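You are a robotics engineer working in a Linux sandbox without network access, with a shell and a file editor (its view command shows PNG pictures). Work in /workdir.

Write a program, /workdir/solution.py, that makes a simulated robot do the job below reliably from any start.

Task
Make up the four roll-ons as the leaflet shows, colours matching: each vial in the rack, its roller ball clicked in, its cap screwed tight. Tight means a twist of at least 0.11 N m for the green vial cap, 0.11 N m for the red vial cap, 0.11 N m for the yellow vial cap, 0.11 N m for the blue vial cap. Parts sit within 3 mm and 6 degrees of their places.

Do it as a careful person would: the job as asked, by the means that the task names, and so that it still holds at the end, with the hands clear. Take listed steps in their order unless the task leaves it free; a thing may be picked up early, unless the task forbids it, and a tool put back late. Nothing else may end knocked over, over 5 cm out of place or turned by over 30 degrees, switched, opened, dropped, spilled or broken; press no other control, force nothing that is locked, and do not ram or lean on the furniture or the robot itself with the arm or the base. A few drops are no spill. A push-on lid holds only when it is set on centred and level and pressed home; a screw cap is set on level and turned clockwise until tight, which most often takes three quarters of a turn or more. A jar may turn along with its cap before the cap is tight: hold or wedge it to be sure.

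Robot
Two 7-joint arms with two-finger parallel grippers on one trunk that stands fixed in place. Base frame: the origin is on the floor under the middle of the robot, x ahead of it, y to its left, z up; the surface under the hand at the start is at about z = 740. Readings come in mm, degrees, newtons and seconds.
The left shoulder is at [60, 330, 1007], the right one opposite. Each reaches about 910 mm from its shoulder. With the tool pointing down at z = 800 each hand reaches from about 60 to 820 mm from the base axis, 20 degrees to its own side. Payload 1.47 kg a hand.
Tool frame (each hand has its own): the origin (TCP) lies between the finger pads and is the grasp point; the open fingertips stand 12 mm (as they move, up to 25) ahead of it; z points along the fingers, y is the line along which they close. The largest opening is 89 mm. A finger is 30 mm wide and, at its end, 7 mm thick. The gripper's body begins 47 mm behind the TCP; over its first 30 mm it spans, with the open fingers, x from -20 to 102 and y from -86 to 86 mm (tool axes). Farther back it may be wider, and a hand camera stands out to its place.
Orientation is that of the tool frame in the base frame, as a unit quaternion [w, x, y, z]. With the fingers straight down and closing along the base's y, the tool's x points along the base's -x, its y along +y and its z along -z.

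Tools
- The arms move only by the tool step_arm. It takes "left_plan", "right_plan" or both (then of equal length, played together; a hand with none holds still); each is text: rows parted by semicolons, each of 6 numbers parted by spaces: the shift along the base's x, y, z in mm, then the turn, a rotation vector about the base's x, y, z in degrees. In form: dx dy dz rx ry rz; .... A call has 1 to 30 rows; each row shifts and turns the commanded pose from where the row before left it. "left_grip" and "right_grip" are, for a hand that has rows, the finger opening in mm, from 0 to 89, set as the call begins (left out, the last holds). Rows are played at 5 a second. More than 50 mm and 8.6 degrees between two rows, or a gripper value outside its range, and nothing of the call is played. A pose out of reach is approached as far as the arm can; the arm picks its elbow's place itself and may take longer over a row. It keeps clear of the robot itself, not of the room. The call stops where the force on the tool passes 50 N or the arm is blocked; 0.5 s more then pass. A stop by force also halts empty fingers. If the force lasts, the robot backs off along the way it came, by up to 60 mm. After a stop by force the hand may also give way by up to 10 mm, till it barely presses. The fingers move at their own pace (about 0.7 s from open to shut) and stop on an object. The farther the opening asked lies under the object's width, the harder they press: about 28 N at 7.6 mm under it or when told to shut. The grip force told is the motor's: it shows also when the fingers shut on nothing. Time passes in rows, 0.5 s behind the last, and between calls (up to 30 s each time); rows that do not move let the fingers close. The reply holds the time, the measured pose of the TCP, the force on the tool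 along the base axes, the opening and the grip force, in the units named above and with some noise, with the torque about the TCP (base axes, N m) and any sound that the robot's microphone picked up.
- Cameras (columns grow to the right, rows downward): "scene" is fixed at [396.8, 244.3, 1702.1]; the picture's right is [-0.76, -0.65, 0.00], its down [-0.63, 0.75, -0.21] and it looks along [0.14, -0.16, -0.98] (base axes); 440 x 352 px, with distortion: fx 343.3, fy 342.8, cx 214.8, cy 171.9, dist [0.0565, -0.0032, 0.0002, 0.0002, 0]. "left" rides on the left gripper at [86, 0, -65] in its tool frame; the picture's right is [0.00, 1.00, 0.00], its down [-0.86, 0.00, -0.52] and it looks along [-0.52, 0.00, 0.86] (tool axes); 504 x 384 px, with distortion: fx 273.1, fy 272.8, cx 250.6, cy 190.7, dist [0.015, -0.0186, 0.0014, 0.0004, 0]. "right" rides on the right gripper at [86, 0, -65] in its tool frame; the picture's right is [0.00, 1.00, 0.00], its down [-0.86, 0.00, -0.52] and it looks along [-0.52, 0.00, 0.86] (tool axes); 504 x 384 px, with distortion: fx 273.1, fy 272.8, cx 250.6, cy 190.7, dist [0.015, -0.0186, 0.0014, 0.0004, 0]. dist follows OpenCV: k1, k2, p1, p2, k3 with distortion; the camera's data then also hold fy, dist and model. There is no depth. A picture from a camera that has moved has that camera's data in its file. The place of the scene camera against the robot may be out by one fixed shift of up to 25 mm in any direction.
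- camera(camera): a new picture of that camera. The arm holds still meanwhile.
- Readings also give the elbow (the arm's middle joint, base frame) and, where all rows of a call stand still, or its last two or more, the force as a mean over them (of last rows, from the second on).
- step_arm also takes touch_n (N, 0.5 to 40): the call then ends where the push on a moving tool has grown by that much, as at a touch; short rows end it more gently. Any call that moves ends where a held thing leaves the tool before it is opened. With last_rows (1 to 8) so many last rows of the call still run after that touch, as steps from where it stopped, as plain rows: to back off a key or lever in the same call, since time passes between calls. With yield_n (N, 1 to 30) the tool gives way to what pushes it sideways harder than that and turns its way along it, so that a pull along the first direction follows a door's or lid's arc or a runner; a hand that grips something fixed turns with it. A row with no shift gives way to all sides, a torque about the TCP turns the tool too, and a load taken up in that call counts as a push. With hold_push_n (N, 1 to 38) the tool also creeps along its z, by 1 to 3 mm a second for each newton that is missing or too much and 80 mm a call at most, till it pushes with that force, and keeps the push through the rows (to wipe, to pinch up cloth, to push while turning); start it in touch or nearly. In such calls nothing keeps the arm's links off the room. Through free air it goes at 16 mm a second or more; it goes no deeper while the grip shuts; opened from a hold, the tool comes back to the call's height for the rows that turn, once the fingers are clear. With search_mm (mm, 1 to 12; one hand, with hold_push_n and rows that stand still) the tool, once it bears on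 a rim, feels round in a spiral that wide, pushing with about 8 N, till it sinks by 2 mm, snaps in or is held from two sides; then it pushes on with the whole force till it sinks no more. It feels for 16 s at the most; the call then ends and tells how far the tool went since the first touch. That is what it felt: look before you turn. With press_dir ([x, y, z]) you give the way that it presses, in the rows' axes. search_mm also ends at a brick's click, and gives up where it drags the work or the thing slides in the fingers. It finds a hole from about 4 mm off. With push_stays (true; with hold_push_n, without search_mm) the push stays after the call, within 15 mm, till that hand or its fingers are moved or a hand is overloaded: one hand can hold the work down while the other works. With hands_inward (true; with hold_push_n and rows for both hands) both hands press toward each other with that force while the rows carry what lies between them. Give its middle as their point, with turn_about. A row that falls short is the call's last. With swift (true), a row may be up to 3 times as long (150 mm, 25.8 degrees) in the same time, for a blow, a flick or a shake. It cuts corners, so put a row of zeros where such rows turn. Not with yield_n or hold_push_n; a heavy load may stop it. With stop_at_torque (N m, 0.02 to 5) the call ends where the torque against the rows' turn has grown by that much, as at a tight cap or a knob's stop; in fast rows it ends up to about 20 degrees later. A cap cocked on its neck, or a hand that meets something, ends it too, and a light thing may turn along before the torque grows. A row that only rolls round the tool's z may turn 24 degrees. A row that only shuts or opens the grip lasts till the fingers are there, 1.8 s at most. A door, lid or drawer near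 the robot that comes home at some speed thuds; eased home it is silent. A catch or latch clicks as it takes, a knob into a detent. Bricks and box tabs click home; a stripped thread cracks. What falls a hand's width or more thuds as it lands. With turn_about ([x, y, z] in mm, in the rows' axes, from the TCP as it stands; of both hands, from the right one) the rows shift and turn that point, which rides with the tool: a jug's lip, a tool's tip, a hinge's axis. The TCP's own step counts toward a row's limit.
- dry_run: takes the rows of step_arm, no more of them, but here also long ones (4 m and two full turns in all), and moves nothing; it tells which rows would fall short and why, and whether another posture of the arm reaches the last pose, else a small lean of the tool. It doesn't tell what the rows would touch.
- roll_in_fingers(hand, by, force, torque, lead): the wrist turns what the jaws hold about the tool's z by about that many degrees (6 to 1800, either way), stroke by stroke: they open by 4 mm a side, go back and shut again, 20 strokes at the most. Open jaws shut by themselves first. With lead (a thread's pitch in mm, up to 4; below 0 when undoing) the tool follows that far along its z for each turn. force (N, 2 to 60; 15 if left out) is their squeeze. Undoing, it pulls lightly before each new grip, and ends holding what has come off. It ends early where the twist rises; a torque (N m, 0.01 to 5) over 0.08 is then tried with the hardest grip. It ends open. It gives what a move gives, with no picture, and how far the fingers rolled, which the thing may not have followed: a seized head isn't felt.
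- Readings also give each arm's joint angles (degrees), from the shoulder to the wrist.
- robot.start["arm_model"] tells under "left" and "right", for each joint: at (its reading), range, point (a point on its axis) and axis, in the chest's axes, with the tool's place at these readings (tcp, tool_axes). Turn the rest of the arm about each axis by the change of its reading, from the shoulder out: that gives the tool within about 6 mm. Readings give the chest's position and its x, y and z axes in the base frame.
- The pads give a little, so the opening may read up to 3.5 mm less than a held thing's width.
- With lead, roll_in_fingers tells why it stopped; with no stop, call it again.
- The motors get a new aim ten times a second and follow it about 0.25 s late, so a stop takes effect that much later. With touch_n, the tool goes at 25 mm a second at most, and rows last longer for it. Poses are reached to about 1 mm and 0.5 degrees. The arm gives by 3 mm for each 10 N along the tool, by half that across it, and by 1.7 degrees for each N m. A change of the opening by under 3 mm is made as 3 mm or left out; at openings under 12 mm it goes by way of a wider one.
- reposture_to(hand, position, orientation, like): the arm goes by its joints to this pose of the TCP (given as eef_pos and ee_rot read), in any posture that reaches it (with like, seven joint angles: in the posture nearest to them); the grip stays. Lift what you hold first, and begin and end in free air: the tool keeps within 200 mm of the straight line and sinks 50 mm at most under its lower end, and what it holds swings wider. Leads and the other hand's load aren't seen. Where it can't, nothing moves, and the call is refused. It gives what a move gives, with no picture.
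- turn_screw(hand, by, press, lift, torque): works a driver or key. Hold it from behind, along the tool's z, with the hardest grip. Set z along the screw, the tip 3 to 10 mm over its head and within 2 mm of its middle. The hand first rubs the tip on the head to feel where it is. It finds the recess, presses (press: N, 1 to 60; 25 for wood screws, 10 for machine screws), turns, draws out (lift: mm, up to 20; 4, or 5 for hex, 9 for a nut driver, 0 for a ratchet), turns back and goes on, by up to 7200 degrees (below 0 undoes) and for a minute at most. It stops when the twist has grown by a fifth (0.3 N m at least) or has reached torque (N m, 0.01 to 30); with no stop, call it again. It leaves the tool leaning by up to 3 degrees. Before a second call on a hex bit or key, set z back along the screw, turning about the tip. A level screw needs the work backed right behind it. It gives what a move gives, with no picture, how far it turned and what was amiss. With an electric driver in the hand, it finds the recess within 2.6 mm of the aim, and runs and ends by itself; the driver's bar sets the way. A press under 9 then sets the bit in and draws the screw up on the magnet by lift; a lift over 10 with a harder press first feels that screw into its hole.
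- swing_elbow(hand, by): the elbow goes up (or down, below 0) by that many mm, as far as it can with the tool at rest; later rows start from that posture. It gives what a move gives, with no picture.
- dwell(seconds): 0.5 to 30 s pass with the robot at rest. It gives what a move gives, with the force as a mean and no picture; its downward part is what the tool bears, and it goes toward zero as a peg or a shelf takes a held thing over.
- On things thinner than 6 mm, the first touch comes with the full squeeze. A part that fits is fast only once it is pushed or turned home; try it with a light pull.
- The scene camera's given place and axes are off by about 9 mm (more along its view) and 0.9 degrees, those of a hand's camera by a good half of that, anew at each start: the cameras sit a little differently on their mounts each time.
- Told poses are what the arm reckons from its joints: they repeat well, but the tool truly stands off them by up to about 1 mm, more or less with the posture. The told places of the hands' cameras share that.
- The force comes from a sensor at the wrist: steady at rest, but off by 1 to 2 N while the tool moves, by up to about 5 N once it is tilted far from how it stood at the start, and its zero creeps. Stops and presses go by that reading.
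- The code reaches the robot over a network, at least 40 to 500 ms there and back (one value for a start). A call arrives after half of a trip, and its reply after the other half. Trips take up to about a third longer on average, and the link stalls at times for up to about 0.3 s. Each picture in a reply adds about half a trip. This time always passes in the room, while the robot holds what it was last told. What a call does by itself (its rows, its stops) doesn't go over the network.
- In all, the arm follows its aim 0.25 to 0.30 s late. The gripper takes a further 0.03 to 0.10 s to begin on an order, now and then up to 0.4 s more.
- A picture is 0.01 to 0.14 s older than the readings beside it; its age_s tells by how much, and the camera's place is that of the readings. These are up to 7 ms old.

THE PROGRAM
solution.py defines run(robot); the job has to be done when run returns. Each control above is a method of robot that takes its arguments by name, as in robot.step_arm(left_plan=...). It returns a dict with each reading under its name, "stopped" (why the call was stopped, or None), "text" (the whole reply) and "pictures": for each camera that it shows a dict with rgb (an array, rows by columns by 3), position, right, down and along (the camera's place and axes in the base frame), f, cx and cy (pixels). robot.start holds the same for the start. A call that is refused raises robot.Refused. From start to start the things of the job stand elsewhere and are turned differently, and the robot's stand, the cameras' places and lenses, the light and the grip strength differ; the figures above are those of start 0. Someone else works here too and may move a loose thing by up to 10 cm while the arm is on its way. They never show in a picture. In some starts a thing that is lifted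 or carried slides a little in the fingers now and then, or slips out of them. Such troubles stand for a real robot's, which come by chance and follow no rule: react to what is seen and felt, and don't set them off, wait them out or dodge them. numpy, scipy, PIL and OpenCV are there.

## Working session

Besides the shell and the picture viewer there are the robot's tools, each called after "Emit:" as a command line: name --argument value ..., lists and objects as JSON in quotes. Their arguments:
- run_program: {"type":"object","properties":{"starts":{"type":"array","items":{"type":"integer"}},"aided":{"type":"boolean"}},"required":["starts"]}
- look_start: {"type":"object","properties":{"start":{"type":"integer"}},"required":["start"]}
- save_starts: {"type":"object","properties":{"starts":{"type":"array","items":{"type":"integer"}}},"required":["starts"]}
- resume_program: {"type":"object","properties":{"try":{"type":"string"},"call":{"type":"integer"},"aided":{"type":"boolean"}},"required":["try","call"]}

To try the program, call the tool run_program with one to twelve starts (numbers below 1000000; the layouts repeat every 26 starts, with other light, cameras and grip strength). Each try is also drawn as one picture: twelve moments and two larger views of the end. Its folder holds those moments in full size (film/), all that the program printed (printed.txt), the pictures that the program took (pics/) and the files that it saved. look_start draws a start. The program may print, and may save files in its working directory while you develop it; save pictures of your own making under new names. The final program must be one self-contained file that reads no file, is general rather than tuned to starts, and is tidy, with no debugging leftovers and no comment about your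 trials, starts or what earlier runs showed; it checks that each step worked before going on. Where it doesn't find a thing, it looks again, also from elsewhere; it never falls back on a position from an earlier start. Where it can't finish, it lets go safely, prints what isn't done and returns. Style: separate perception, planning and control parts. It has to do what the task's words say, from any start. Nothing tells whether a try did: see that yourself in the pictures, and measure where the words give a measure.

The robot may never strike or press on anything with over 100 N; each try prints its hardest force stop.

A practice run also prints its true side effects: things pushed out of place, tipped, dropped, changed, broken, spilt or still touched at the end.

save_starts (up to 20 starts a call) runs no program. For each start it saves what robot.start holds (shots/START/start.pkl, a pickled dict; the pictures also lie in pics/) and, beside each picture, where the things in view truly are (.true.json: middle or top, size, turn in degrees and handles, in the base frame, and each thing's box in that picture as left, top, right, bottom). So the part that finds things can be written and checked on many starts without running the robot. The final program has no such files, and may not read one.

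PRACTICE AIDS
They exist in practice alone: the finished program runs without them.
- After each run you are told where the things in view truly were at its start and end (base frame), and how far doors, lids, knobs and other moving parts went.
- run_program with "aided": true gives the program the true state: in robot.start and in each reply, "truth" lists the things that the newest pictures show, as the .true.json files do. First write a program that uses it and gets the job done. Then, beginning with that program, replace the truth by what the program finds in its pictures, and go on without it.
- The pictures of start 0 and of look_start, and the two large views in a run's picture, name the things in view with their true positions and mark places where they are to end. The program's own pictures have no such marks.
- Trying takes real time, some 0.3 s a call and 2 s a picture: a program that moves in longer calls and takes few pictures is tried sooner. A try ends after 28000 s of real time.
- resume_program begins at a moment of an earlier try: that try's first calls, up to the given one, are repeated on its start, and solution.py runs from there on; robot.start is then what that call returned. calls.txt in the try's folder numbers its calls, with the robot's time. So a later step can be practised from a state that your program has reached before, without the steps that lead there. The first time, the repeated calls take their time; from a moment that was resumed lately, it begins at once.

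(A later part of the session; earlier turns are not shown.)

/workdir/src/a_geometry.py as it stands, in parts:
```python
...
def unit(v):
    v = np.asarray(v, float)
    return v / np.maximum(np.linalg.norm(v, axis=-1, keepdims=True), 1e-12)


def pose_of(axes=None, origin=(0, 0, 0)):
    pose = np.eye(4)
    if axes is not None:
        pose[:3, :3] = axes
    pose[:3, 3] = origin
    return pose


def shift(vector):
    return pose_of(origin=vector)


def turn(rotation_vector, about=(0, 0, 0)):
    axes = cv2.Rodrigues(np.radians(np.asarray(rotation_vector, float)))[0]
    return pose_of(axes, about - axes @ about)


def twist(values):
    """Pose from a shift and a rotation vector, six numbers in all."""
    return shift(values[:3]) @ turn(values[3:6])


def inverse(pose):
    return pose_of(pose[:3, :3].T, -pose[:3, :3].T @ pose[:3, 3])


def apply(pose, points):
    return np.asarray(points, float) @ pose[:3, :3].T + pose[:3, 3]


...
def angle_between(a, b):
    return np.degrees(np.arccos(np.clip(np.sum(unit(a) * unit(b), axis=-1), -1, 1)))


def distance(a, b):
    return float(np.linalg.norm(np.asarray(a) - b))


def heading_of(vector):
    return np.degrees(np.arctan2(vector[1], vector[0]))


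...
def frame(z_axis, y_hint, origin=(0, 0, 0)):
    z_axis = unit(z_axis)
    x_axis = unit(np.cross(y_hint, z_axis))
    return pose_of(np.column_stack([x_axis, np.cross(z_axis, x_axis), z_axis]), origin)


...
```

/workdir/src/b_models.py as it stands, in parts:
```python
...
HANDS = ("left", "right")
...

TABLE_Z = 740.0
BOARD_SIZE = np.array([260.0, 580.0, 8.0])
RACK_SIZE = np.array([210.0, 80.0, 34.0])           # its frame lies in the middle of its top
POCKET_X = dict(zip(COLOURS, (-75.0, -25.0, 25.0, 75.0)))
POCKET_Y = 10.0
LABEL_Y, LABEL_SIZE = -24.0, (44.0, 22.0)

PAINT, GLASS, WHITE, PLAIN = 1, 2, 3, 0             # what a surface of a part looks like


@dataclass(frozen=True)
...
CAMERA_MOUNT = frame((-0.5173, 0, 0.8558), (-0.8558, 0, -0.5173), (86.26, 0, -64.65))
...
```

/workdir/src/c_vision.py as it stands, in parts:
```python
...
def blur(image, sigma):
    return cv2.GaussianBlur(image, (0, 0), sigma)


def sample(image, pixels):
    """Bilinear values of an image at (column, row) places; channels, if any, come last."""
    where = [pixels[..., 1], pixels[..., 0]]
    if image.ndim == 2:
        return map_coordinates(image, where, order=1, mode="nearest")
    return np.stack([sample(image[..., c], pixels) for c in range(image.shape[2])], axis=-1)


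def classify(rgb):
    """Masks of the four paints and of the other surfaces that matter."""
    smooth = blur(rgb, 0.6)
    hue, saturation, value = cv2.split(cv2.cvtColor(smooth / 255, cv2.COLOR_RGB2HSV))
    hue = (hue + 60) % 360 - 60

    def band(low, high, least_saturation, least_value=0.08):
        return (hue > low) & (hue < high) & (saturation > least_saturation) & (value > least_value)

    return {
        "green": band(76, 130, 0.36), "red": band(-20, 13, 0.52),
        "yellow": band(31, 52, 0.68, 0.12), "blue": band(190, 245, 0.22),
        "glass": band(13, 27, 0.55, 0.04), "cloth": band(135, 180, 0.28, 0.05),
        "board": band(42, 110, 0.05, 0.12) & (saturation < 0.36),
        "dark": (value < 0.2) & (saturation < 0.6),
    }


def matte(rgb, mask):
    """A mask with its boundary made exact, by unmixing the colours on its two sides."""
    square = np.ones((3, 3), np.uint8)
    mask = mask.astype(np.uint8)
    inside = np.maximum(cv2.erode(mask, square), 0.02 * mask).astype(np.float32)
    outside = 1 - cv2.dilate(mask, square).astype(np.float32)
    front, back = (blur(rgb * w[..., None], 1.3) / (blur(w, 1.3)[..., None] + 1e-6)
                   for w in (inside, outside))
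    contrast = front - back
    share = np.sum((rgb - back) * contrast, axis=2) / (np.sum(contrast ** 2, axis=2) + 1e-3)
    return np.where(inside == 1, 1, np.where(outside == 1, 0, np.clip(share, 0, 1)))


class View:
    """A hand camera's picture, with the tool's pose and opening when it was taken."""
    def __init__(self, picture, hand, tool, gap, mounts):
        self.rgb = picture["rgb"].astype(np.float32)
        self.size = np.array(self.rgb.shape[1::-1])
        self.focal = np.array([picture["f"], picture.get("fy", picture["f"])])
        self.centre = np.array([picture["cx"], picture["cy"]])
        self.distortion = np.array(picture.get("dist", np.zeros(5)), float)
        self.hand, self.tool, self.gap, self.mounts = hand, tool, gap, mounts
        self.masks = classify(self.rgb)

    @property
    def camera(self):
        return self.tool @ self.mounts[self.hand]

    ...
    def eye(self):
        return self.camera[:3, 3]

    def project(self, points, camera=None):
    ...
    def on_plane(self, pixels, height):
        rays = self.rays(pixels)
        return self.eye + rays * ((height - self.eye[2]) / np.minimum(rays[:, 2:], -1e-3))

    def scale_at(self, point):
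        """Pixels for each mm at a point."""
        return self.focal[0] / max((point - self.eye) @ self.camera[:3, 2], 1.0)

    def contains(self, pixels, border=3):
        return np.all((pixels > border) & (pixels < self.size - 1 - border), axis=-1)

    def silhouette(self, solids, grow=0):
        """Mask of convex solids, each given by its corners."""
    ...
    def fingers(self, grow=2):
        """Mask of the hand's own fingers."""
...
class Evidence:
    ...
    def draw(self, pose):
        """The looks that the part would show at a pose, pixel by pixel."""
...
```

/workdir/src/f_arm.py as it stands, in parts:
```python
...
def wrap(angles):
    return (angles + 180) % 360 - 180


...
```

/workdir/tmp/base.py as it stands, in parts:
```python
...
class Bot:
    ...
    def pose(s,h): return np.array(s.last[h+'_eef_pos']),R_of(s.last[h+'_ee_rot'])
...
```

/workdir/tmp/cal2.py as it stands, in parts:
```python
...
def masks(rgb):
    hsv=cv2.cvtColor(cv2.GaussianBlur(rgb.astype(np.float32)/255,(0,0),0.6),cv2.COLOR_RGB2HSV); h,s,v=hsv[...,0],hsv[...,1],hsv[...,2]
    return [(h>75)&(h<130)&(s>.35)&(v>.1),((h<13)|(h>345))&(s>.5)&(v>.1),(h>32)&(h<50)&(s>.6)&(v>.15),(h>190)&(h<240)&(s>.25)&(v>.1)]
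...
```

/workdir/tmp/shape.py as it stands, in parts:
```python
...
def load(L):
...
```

View /workdir/tmp/a.png

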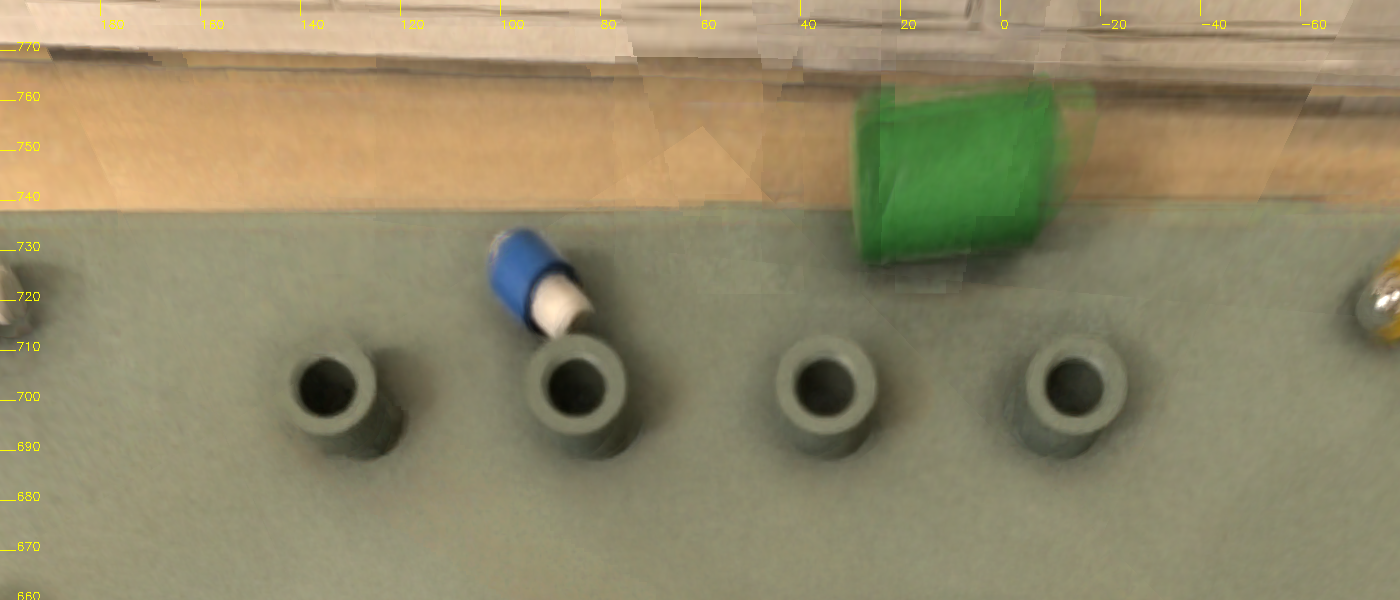

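```bash
cd /workdir
python3 - <<'EOF'
s=open('/workdir/src/b_models.py').read()
s=s.replace('''TABLE_Z = 740.0
BOARD_SIZE = np.array([260.0, 580.0, 8.0])
RACK_SIZE = np.array([210.0, 80.0, 34.0])           # its frame lies in the middle of its top
POCKET_X = dict(zip(COLOURS, (-75.0, -25.0, 25.0, 75.0)))
POCKET_Y = 10.0
LABEL_Y, LABEL_SIZE = -24.0, (44.0, 22.0)
''','''TABLE_Z = 740.0
BOARD_SIZE = np.array([260.0, 580.0, 8.0])          # its frame lies in the middle of its top
BOARD_Z = TABLE_Z + BOARD_SIZE[2]
SOCKETS = [(85.0, y, 5.0) for y in (-75.0, -25.0, 25.0, 75.0)]      # low rings on the board
LEAFLET_WIDTH, LEAFLET_SLOPE, LEAFLET_LEAN = 420.0, 297.0, 27.0     # frame: middle of its foot
RACK_SIZE = np.array([210.0, 80.0, 34.0])           # its frame lies in the middle of its top
POCKET_X = dict(zip(COLOURS, (-75.0, -25.0, 25.0, 75.0)))
POCKET_Y, POCKET_DEPTH = 10.0, 23.0
LABEL_Y, LABEL_SIZE = -24.0, (44.0, 22.0)
''')
open('/workdir/src/b_models.py','w').write(s)
s=open('/workdir/src/c_vision.py').read()
a=s.index('def classify'); b=s.index('def matte')
s=s[:a]+'''def classify(rgb):
    """Masks of the four paints, of amber glass and of dark things."""
    hue, saturation, value = cv2.split(cv2.cvtColor(blur(rgb, 0.6) / 255, cv2.COLOR_RGB2HSV))
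    hue = (hue + 60) % 360 - 60

    def band(low, high, least_saturation, least_value=0.08):
        return (hue > low) & (hue < high) & (saturation > least_saturation) & (value > least_value)

    return {"green": band(76, 130, 0.36), "red": band(-20, 13, 0.52),
            "yellow": band(31, 52, 0.68, 0.12), "blue": band(190, 245, 0.22),
            "glass": band(13, 27, 0.55, 0.04), "dark": (value < 0.2) & (saturation < 0.6)}


'''+s[b:]
s=s.replace('''        self.masks = classify(self.rgb)
''','''        self.masks = classify(self.rgb)
        self.painted = np.any([self.masks[colour] for colour in COLOURS], axis=0)
''')
s=s.replace('''    def scale_at(self, point):''','''    def blobs(self, colour, least_area=10):
        """Middle pixel and area of each patch of one paint."""
        mask = cv2.morphologyEx(np.uint8(self.masks[colour]), cv2.MORPH_CLOSE, np.ones((3, 3)))
        _, _, stats, middles = cv2.connectedComponentsWithStats(mask)
        large = stats[1:, cv2.CC_STAT_AREA] >= least_area
        return middles[1:][large], stats[1:, cv2.CC_STAT_AREA][large]

    def tone(self, name):
        """A picture that is high on the named surface and low on what surrounds it."""
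        if name in COLOURS:
            return blur(np.float32(cv2.morphologyEx(
                np.uint8(self.masks[name]), cv2.MORPH_CLOSE, np.ones((3, 3)))), 1.0)
        red, green, blue = cv2.split(np.log(blur(self.rgb, 1.0) + 4))
        return 5 * (green - red) if name == "board" else 3 * (blue - red)

    def scale_at(self, point):''')
open('/workdir/src/c_vision.py','w').write(s)
EOF
cat > src/d_fixtures.py <<'EOF'


# ======================================================================================
# Perception: board, leaflet and rack, and the cameras' mounts, from straight edges
# ======================================================================================

@dataclass
class Border:
    """Points on the edges of one surface, with their outward directions, in a thing's frame."""
    tone: str
    points: np.ndarray
    outward: np.ndarray


def rectangle(tone, pose, size, spacing, sides=(X, -X, Y, -Y)):
    points, outward = [], []
    for side in sides:
        along, half = np.cross(Z, side), np.append(size[:2], 0) / 2
        reach = np.abs(along) @ half - 3
        for offset in np.linspace(-reach, reach, int(2 * reach / spacing) + 2):
            points.append(side * half + offset * along)
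            outward.append(side)
    return Border(tone, apply(pose, points), np.array(outward) @ pose[:3, :3].T)


LEAFLET_FACE = turn((LEAFLET_LEAN - 90) * Y) @ shift(LEAFLET_SLOPE / 2 * X)
BOARD_BORDERS = [rectangle("board", np.eye(4), BOARD_SIZE, 22)]
LEAFLET_BORDERS = [rectangle("paper", LEAFLET_FACE, (LEAFLET_SLOPE, LEAFLET_WIDTH), 16, (-X, Y, -Y))]
LABEL_BORDERS = [rectangle(colour, shift((x, LABEL_Y, 0)), LABEL_SIZE, 4)
                 for colour, x in POCKET_X.items()]
RACK_BORDERS = LABEL_BORDERS + [rectangle("stone", np.eye(4), RACK_SIZE, 9)]


def look_up(image, pixels):
    columns, rows = np.moveaxis(np.int32(np.clip(pixels + 0.5, 0, np.array(image.shape[::-1]) - 1)), -1, 0)
    return image[rows, columns]


def contrasts(views, borders, poses, reach):
    """For each pose, how many points of the borders show their step in tone."""
    total = np.zeros(len(poses))
    for view, border in itertools.product(views, borders):
        tone = view.tone(border.tone)
        foreign = view.fingers(4) | (view.painted & (border.tone not in COLOURS))
        step, valid = 0, True
        for sign in (1, -1):
            points = border.points - sign * reach * border.outward
            pixels = view.project(points @ poses[:, :3, :3].transpose(0, 2, 1) + poses[:, None, :3, 3])
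            step = step + sign * look_up(tone, pixels)
            valid = valid & view.contains(pixels) & ~look_up(foreign, pixels)
        total += np.sum(np.clip(step, -0.7, 0.7) / 0.7 * valid, axis=1)
    return total


def flat_poses(around, xs, ys, turns):
    return np.array([around @ shift((x, y, 0)) @ spin for spin in (turn(t * Z) for t in turns)
                     for x in xs for y in ys])


def find_edges(view, pose, border, reach, hidden):
    """Where a border's points really show: their numbers, pixels and directions in the picture."""
    points, outward = apply(pose, border.points), border.outward @ pose[:3, :3].T
    pixels = view.project(points)
    tangents = view.project(points + np.cross(pose[:3, 2], outward) + 1e-3 * Y) - pixels
    if border.tone == "paper":
        tangents = view.project(points + np.cross((pose @ LEAFLET_FACE)[:3, 2], outward)) - pixels
    normals = unit(tangents[:, ::-1] * (1, -1))
    normals *= np.sign(np.sum(normals * (view.project(points + outward) - pixels), axis=1))[:, None]

    def profiles(image, offsets):
        return sample(image, pixels[:, None] + offsets[..., None] * normals[:, None])

    if border.tone == "stone":          # only the far edges of the rack's top stand out
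        found = np.zeros(len(points))
        valid = (np.sum((view.eye - points) * outward, axis=1) < 0) & (reach <= 2)
    else:
        offsets = np.arange(-reach, reach + 0.1, 0.5)
        falls = -np.gradient(profiles(view.tone(border.tone), offsets[None]), axis=1)
        falls *= np.exp(-0.5 * (offsets / reach) ** 2)
        found, valid = offsets[falls.argmax(axis=1)], falls.max(axis=1) > 0.04
    if reach <= 2:
        offsets = np.linspace(-2, 2, 17)
        for _ in range(3):
            colours = profiles(view.rgb, found[:, None] + offsets)
            step = colours[:, :1] - colours[:, -1:]
            inside = np.sum((colours - colours[:, -1:]) * step, axis=2) / (np.sum(step ** 2, axis=2) + 1e-6)
            found = found + np.clip(np.trapezoid(inside, offsets, axis=1) - 2, -1, 1)
        valid &= np.linalg.norm(step[:, 0], axis=1) > 0.2 * np.linalg.norm(colours[:, 0], axis=1)
    pixels = pixels + found[:, None] * normals
    valid &= view.contains(pixels, 4) & ~look_up(hidden, pixels) & ((points - view.eye) @ view.camera[:3, 2] > 40)
    return border.points[valid], pixels[valid], normals[valid]


def fit_borders(views, pose, borders, reaches, stiffness, occluders=(), calibrate=False):
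    """A thing's pose, drawn onto its edges in the views; also tells the edge points that agree.

    The stiffness holds each of the six freedoms to the first pose. With calibrate, the mounts
    of the views' cameras are fitted along with it.
    """
    hands = sorted({view.hand for view in views}) if calibrate else []
    stiffness = np.concatenate([stiffness] + [[0.05] * 3 + [0.3] * 3] * len(hands))
    first_mounts = {view.hand: view.mounts[view.hand] for view in views}
    hidden = [view.fingers(3) | view.silhouette(occluders, 3) for view in views]

    def unpack(values):
        moved = {hand: first_mounts[hand] @ twist(values[6 * k + 6:6 * k + 12])
                 for k, hand in enumerate(hands)}
        return pose @ twist(values[:6]), {**first_mounts, **moved}

    def misses(values):
        fitted, mounts = unpack(values)
        return np.concatenate([
            np.sum((view.project(apply(fitted, points), view.tool @ mounts[view.hand]) - pixels) * normals, axis=1)
            for view, (points, pixels, normals) in zip(views, edges)])

    values = np.zeros(len(stiffness))
    for reach in reaches:
        edges = [[np.concatenate(column) for column in zip(*(
            find_edges(view, unpack(values)[0], border, reach, mask) for border in borders))]
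            for view, mask in zip(views, hidden)]
        values = least_squares(lambda v: np.append(misses(v), stiffness * v), values, loss="cauchy",
                               f_scale=0.25 * reach, diff_step=1e-4, xtol=1e-4, ftol=1e-4).x
        views[0].mounts.update(unpack(values)[1])
    return unpack(values)[0], int(np.sum(np.abs(misses(values)) < 0.4 * reaches[-1]))


FLAT = np.array([0.02, 0.02, 100, 100, 100, 0.05])
FREE = np.array([0.02, 0.02, 0.1, 0.3, 0.3, 0.05])


def find_board(views):
    poses = flat_poses(shift((630, 0, BOARD_Z)), range(-110, 111, 10), range(-260, 261, 10), range(-10, 11, 2))
    scores = contrasts(views, BOARD_BORDERS, poses, 9)
    if scores.max() < 20:
        return None
    return fit_borders(views, poses[scores.argmax()], BOARD_BORDERS, (8, 4), FLAT)[0]


def find_leaflet(views, board):
    behind = board @ shift((BOARD_SIZE[0] / 2, 0, -BOARD_SIZE[2]))
    poses = flat_poses(behind, range(5, 80, 5), range(-80, 81, 5), range(-8, 9, 2))
    scores = contrasts(views, LEAFLET_BORDERS, poses, 5)
    if scores.max() < 15:
        return None
    return fit_borders(views, poses[scores.argmax()], LEAFLET_BORDERS, (5, 3), FLAT)[0]


def find_rack(views, board):
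    """The rack's rough pose, from pairs of paint patches as far apart as its labels."""
    poses = []
    for view in views:
        seeds = [(POCKET_X[colour], view.on_plane(pixel, BOARD_Z + RACK_SIZE[2])[0])
                 for colour in COLOURS for pixel in view.blobs(colour, 40)[0]]
        seeds = [seed for seed in seeds if apply(inverse(board), seed[1])[0] < BOARD_SIZE[0] / 2 + 15]
        for (x1, first), (x2, second) in itertools.combinations(seeds, 2):
            if x2 > x1 and abs(distance(first, second) / (x2 - x1) - 1) < 0.2:
                poses.append(shift((first + second) / 2) @ turn(heading_of(second - first) * Z)
                             @ shift((-(x1 + x2) / 2, -LABEL_Y, 0)))
    if not poses:
        return None
    scores = np.max([contrasts([view], LABEL_BORDERS, np.array(poses), 4) for view in views], axis=0)
    if scores.max() < 0.4 * sum(len(border.points) for border in LABEL_BORDERS):
        return None
    return poses[scores.argmax()]
EOF
cat > tmp/dev.py <<'EOF'
import sys,pickle,json,glob,time,os
os.chdir('/workdir')
exec(''.join(open(f).read() for f in sorted(glob.glob('src/*.py'))))
np.set_printoptions(precision=1,suppress=True,linewidth=200)
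def mkview(p,h,last,mounts):
    R=frame(p['along'],p['down'])[:3,:3]@CAMERA_MOUNT[:3,:3].T
    return View(p,h,pose_of(R,last[h+'_eef_pos']),last[h+'_finger_gap'],mounts)
def truth_of(s):
    t={}
    for c in ['scene','left','right']:
        for th in json.load(open(f'shots/{s}/pics/000_{c}.true.json'))['things']: t[th['name']]=th
    return t
def sheet(tiles,cols,f='tmp/a.png'):
    while len(tiles)%cols: tiles.append(tiles[0]*0)
    cv2.imwrite(f,np.vstack([np.hstack(tiles[i:i+cols]) for i in range(0,len(tiles),cols)])[...,::-1])
def overlay(e,pose,size=240):
    h,w=np.array(e.shape)//e.zoom
    S=size/max(h,w)
    im=cv2.resize(np.uint8(255*(e.view.rgb[e.low[1]:e.low[1]+h,e.low[0]:e.low[0]+w]/255)**.7),None,fx=S,fy=S,interpolation=cv2.INTER_CUBIC)[:size,:size]
    if pose is not None:
        c=cv2.resize(e.draw(pose),im.shape[1::-1],interpolation=cv2.INTER_NEAREST)
        ed=(c!=np.roll(c,1,0))|(c!=np.roll(c,1,1)); im[ed]=im[ed]*.4+np.array([0,150,150])
    return cv2.copyMakeBorder(im,0,size-im.shape[0],0,size-im.shape[1],0)
def desc(P): return None if P is None else '(%.1f %.1f %.1f) y%.1f t%.1f'%(*P[:3,3],heading_of(P[:3,0]),angle_between(P[:3,2],Z))
EOF
cat > tmp/t.py <<'EOF'
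exec(open('/workdir/tmp/dev.py').read())
for s in range(40):
    st=pickle.load(open(f'shots/{s}/start.pkl','rb')); t=truth_of(s); m={h:CAMERA_MOUNT for h in HANDS}
    V=[mkview(st['pictures'][h],h,st,m) for h in HANDS]; t0=time.time()
    B=find_board(V); R=find_rack(V,B) if B is not None else None; L=find_leaflet(V,B) if B is not None else None
    tb=t.get('roll-on kit board'); tr=t['vial rack']
    print(s,'B',None if B is None else (B[:2,3]-tb['centre'][:2],round(heading_of(B[:3,0])-tb['yaw']-90,1)) if tb else desc(B),'R',None if R is None else (R[:2,3]-tr['centre'][:2],round(wrap(heading_of(R[:3,0])-tr['yaw']),1)),'L',None if L is None else desc(inverse(B)@L),'%.1f'%(time.time()-t0))
EOF
python3 tmp/t.py | sed 's/array//g; s/np.float64//g'
```

```text
0 B (([3.1, 3.8]), (-1.1)) R (([-1.5,  5.5]), (-0.1)) L (164.8 14.0 -8.0) y-0.7 t0.0 0.8
1 B (([ 1.2, -1.4]), (0.2)) R (([-2.1,  4.1]), (-1.3)) L (163.0 -6.2 -8.0) y1.5 t0.0 0.7
2 B (([-4.6, -4.5]), (-0.0)) R (([-0. , -2.4]), (0.1)) L (167.3 -10.6 -8.0) y0.5 t0.0 0.7
3 B (([1.7, 0.6]), (-1.6)) R (([11.3,  2.5]), (0.5)) L (183.0 5.0 -8.0) y2.8 t0.0 0.6
4 B (614.1 11.8 748.0) y0.2 t0.0 R (([-5.7, -5.3]), (0.6)) L (166.6 -10.4 -8.0) y-3.1 t0.0 0.7
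5 B (([6.5, 2.2]), (-1.3)) R (([ 5.1, -4.7]), (-1.2)) L (186.4 26.2 -8.0) y-2.1 t0.0 0.7
6 B (([ 4.7, -0.8]), (0.6)) R (([ 1.7, -1.9]), (-1.2)) L (173.6 -8.8 -8.0) y-3.0 t0.0 0.7
7 B (664.6 6.2 748.0) y0.3 t0.0 R (([-3.3, -2. ]), (-0.4)) L (158.9 -2.6 -8.0) y0.4 t0.0 0.8
8 B (([-1.9, -0. ]), (0.0)) R (([ 0.3, -4.4]), (-0.1)) L (165.5 0.9 -8.0) y-0.7 t0.0 0.7
9 B (([ 3.9, -1.7]), (0.6)) R (([14.7,  6.4]), (-0.7)) L (164.9 -8.8 -8.0) y0.9 t0.0 0.7
10 B (([-5.2, -1.4]), (0.3)) R (([-3.4,  0.1]), (0.7)) L (168.4 -40.5 -8.0) y2.1 t0.0 0.7
11 B (([-9. , -1.6]), (-0.3)) R (([-6.6, -3.1]), (0.3)) L (164.0 11.8 -8.0) y5.1 t0.0 0.7
12 B (([-5.6, -0.3]), (-0.7)) R (([-3.7, -1.4]), (-0.5)) L (171.4 42.7 -8.0) y-0.0 t0.0 0.7
13 B (([-3.6, -3.9]), (0.5)) R (([ 0.3, -6.5]), (0.2)) L (169.5 -48.5 -8.0) y2.7 t0.0 0.7
14 B (([1.2, 3.9]), (0.1)) R (([-3. , -8.8]), (-0.1)) L (158.8 -37.0 -8.0) y0.6 t0.0 0.7
15 B (([ 3.3, -4.7]), (-0.1)) R (([2.4, 1.8]), (-0.1)) L (162.4 -2.5 -8.0) y0.7 t0.0 0.7
16 B (([-2.7, -4.7]), (-0.3)) R (([ 4.1, -0.4]), (-0.9)) L (174.8 -18.9 -8.0) y2.3 t0.0 0.7
17 B (([ 1.9, -0.7]), (-0.6)) R (([ 7.8, -1.2]), (0.5)) L (166.7 3.0 -8.0) y2.2 t0.0 0.7
18 B (([0.5, 2.1]), (1.6)) R (([-2.2,  9.8]), (0.6)) L (177.8 0.7 -8.0) y2.7 t0.0 0.7
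19 B (([-2.4,  4.9]), (0.1)) R (([1.6, 9.5]), (-0.6)) L (160.6 17.2 -8.0) y6.0 t0.0 0.7
20 B (614.6 55.1 748.0) y0.3 t0.0 R (([ 0.2, -7.7]), (0.1)) L (157.0 -30.3 -8.0) y0.1 t0.0 0.7
21 B (([-5.6,  5.4]), (0.6)) R (([-1.8, -4.2]), (-0.2)) L (167.7 -15.4 -8.0) y3.0 t0.0 0.7
22 B (([-5.6, -2. ]), (0.5)) R (([-5.1, -5.9]), (0.3)) L (156.1 2.2 -8.0) y-0.2 t0.0 0.7
23 B (619.5 44.8 748.0) y1.6 t0.0 R (([ 0.3, -6.5]), (-0.3)) L (163.5 63.9 -8.0) y-2.3 t0.0 0.7
24 B (([1.1, 3.7]), (-0.8)) R (([ 5.9, -2.5]), (0.1)) L (178.3 -25.9 -8.0) y-1.3 t0.0 0.7
25 B (669.0 -140.5 748.0) y-0.1 t0.0 R (([3.9, 4.5]), (-0.3)) L (173.3 -0.7 -8.0) y0.4 t0.0 0.7
26 B (([-5.7, -3.3]), (0.0)) R (([-5.7, -4.6]), (-0.1)) L (168.6 8.0 -8.0) y-1.6 t0.0 0.7
27 B (([ 1.4, -0.3]), (1.3)) R (([ 5.4, 10.8]), (1.1)) L (168.0 -3.6 -8.0) y2.2 t0.0 0.7
28 B (([-0.7,  0.5]), (2.3)) R (([-5.1, -4.2]), (-0.0)) L (175.3 -14.6 -8.0) y1.5 t0.0 0.7
29 B (([-7. , -1.6]), (-0.7)) R (([-6. , -0.8]), (-0.9)) L (171.6 51.9 -8.0) y0.7 t0.0 0.7
30 B (([-1.6,  0.6]), (0.3)) R (([-1.3,  1.6]), (0.1)) L (166.3 -16.8 -8.0) y1.4 t0.0 0.7
31 B (([-2.8, -6.7]), (-0.7)) R (([-0.2, -7.5]), (-0.7)) L (184.1 24.0 -8.0) y0.8 t0.0 0.7
32 B (([-2.7,  6.4]), (-0.3)) R (([-1.6,  4.3]), (-0.2)) L (168.8 -10.7 -8.0) y-1.4 t0.0 0.7
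33 B (669.9 7.0 748.0) y0.9 t0.0 R (([-3.4, -4.7]), (-1.1)) L (165.6 -3.9 -8.0) y0.2 t0.0 0.7
34 B (([-8.2,  8.7]), (-0.2)) R (([-7.4,  6.7]), (-0.2)) L (159.9 -0.9 -8.0) y-0.2 t0.0 0.6
35 B (612.0 -144.3 748.0) y2.1 t0.0 R (([-10.7,  -3. ]), (-0.4)) L (166.0 -7.1 -8.0) y1.4 t0.0 0.7
36 B (([-6.4, -7.8]), (-1.7)) R (([-12.5,   7.9]), (0.7)) L (173.7 -17.7 -8.0) y0.1 t0.0 0.7
37 B (([-2.8,  8.3]), (1.3)) R (([-6.1,  6.8]), (-0.6)) L (167.0 -10.5 -8.0) y4.1 t0.0 0.7
38 B (([-2.2,  2.6]), (-0.1)) R (([-1.6,  2.1]), (0.2)) L (174.0 45.9 -8.0) y0.6 t0.0 0.7
39 B (([-0.8,  0.5]), (0.0)) R (([ 1. , -4.1]), (0.4)) L (169.5 -48.3 -8.0) y2.0 t0.0 0.7
```

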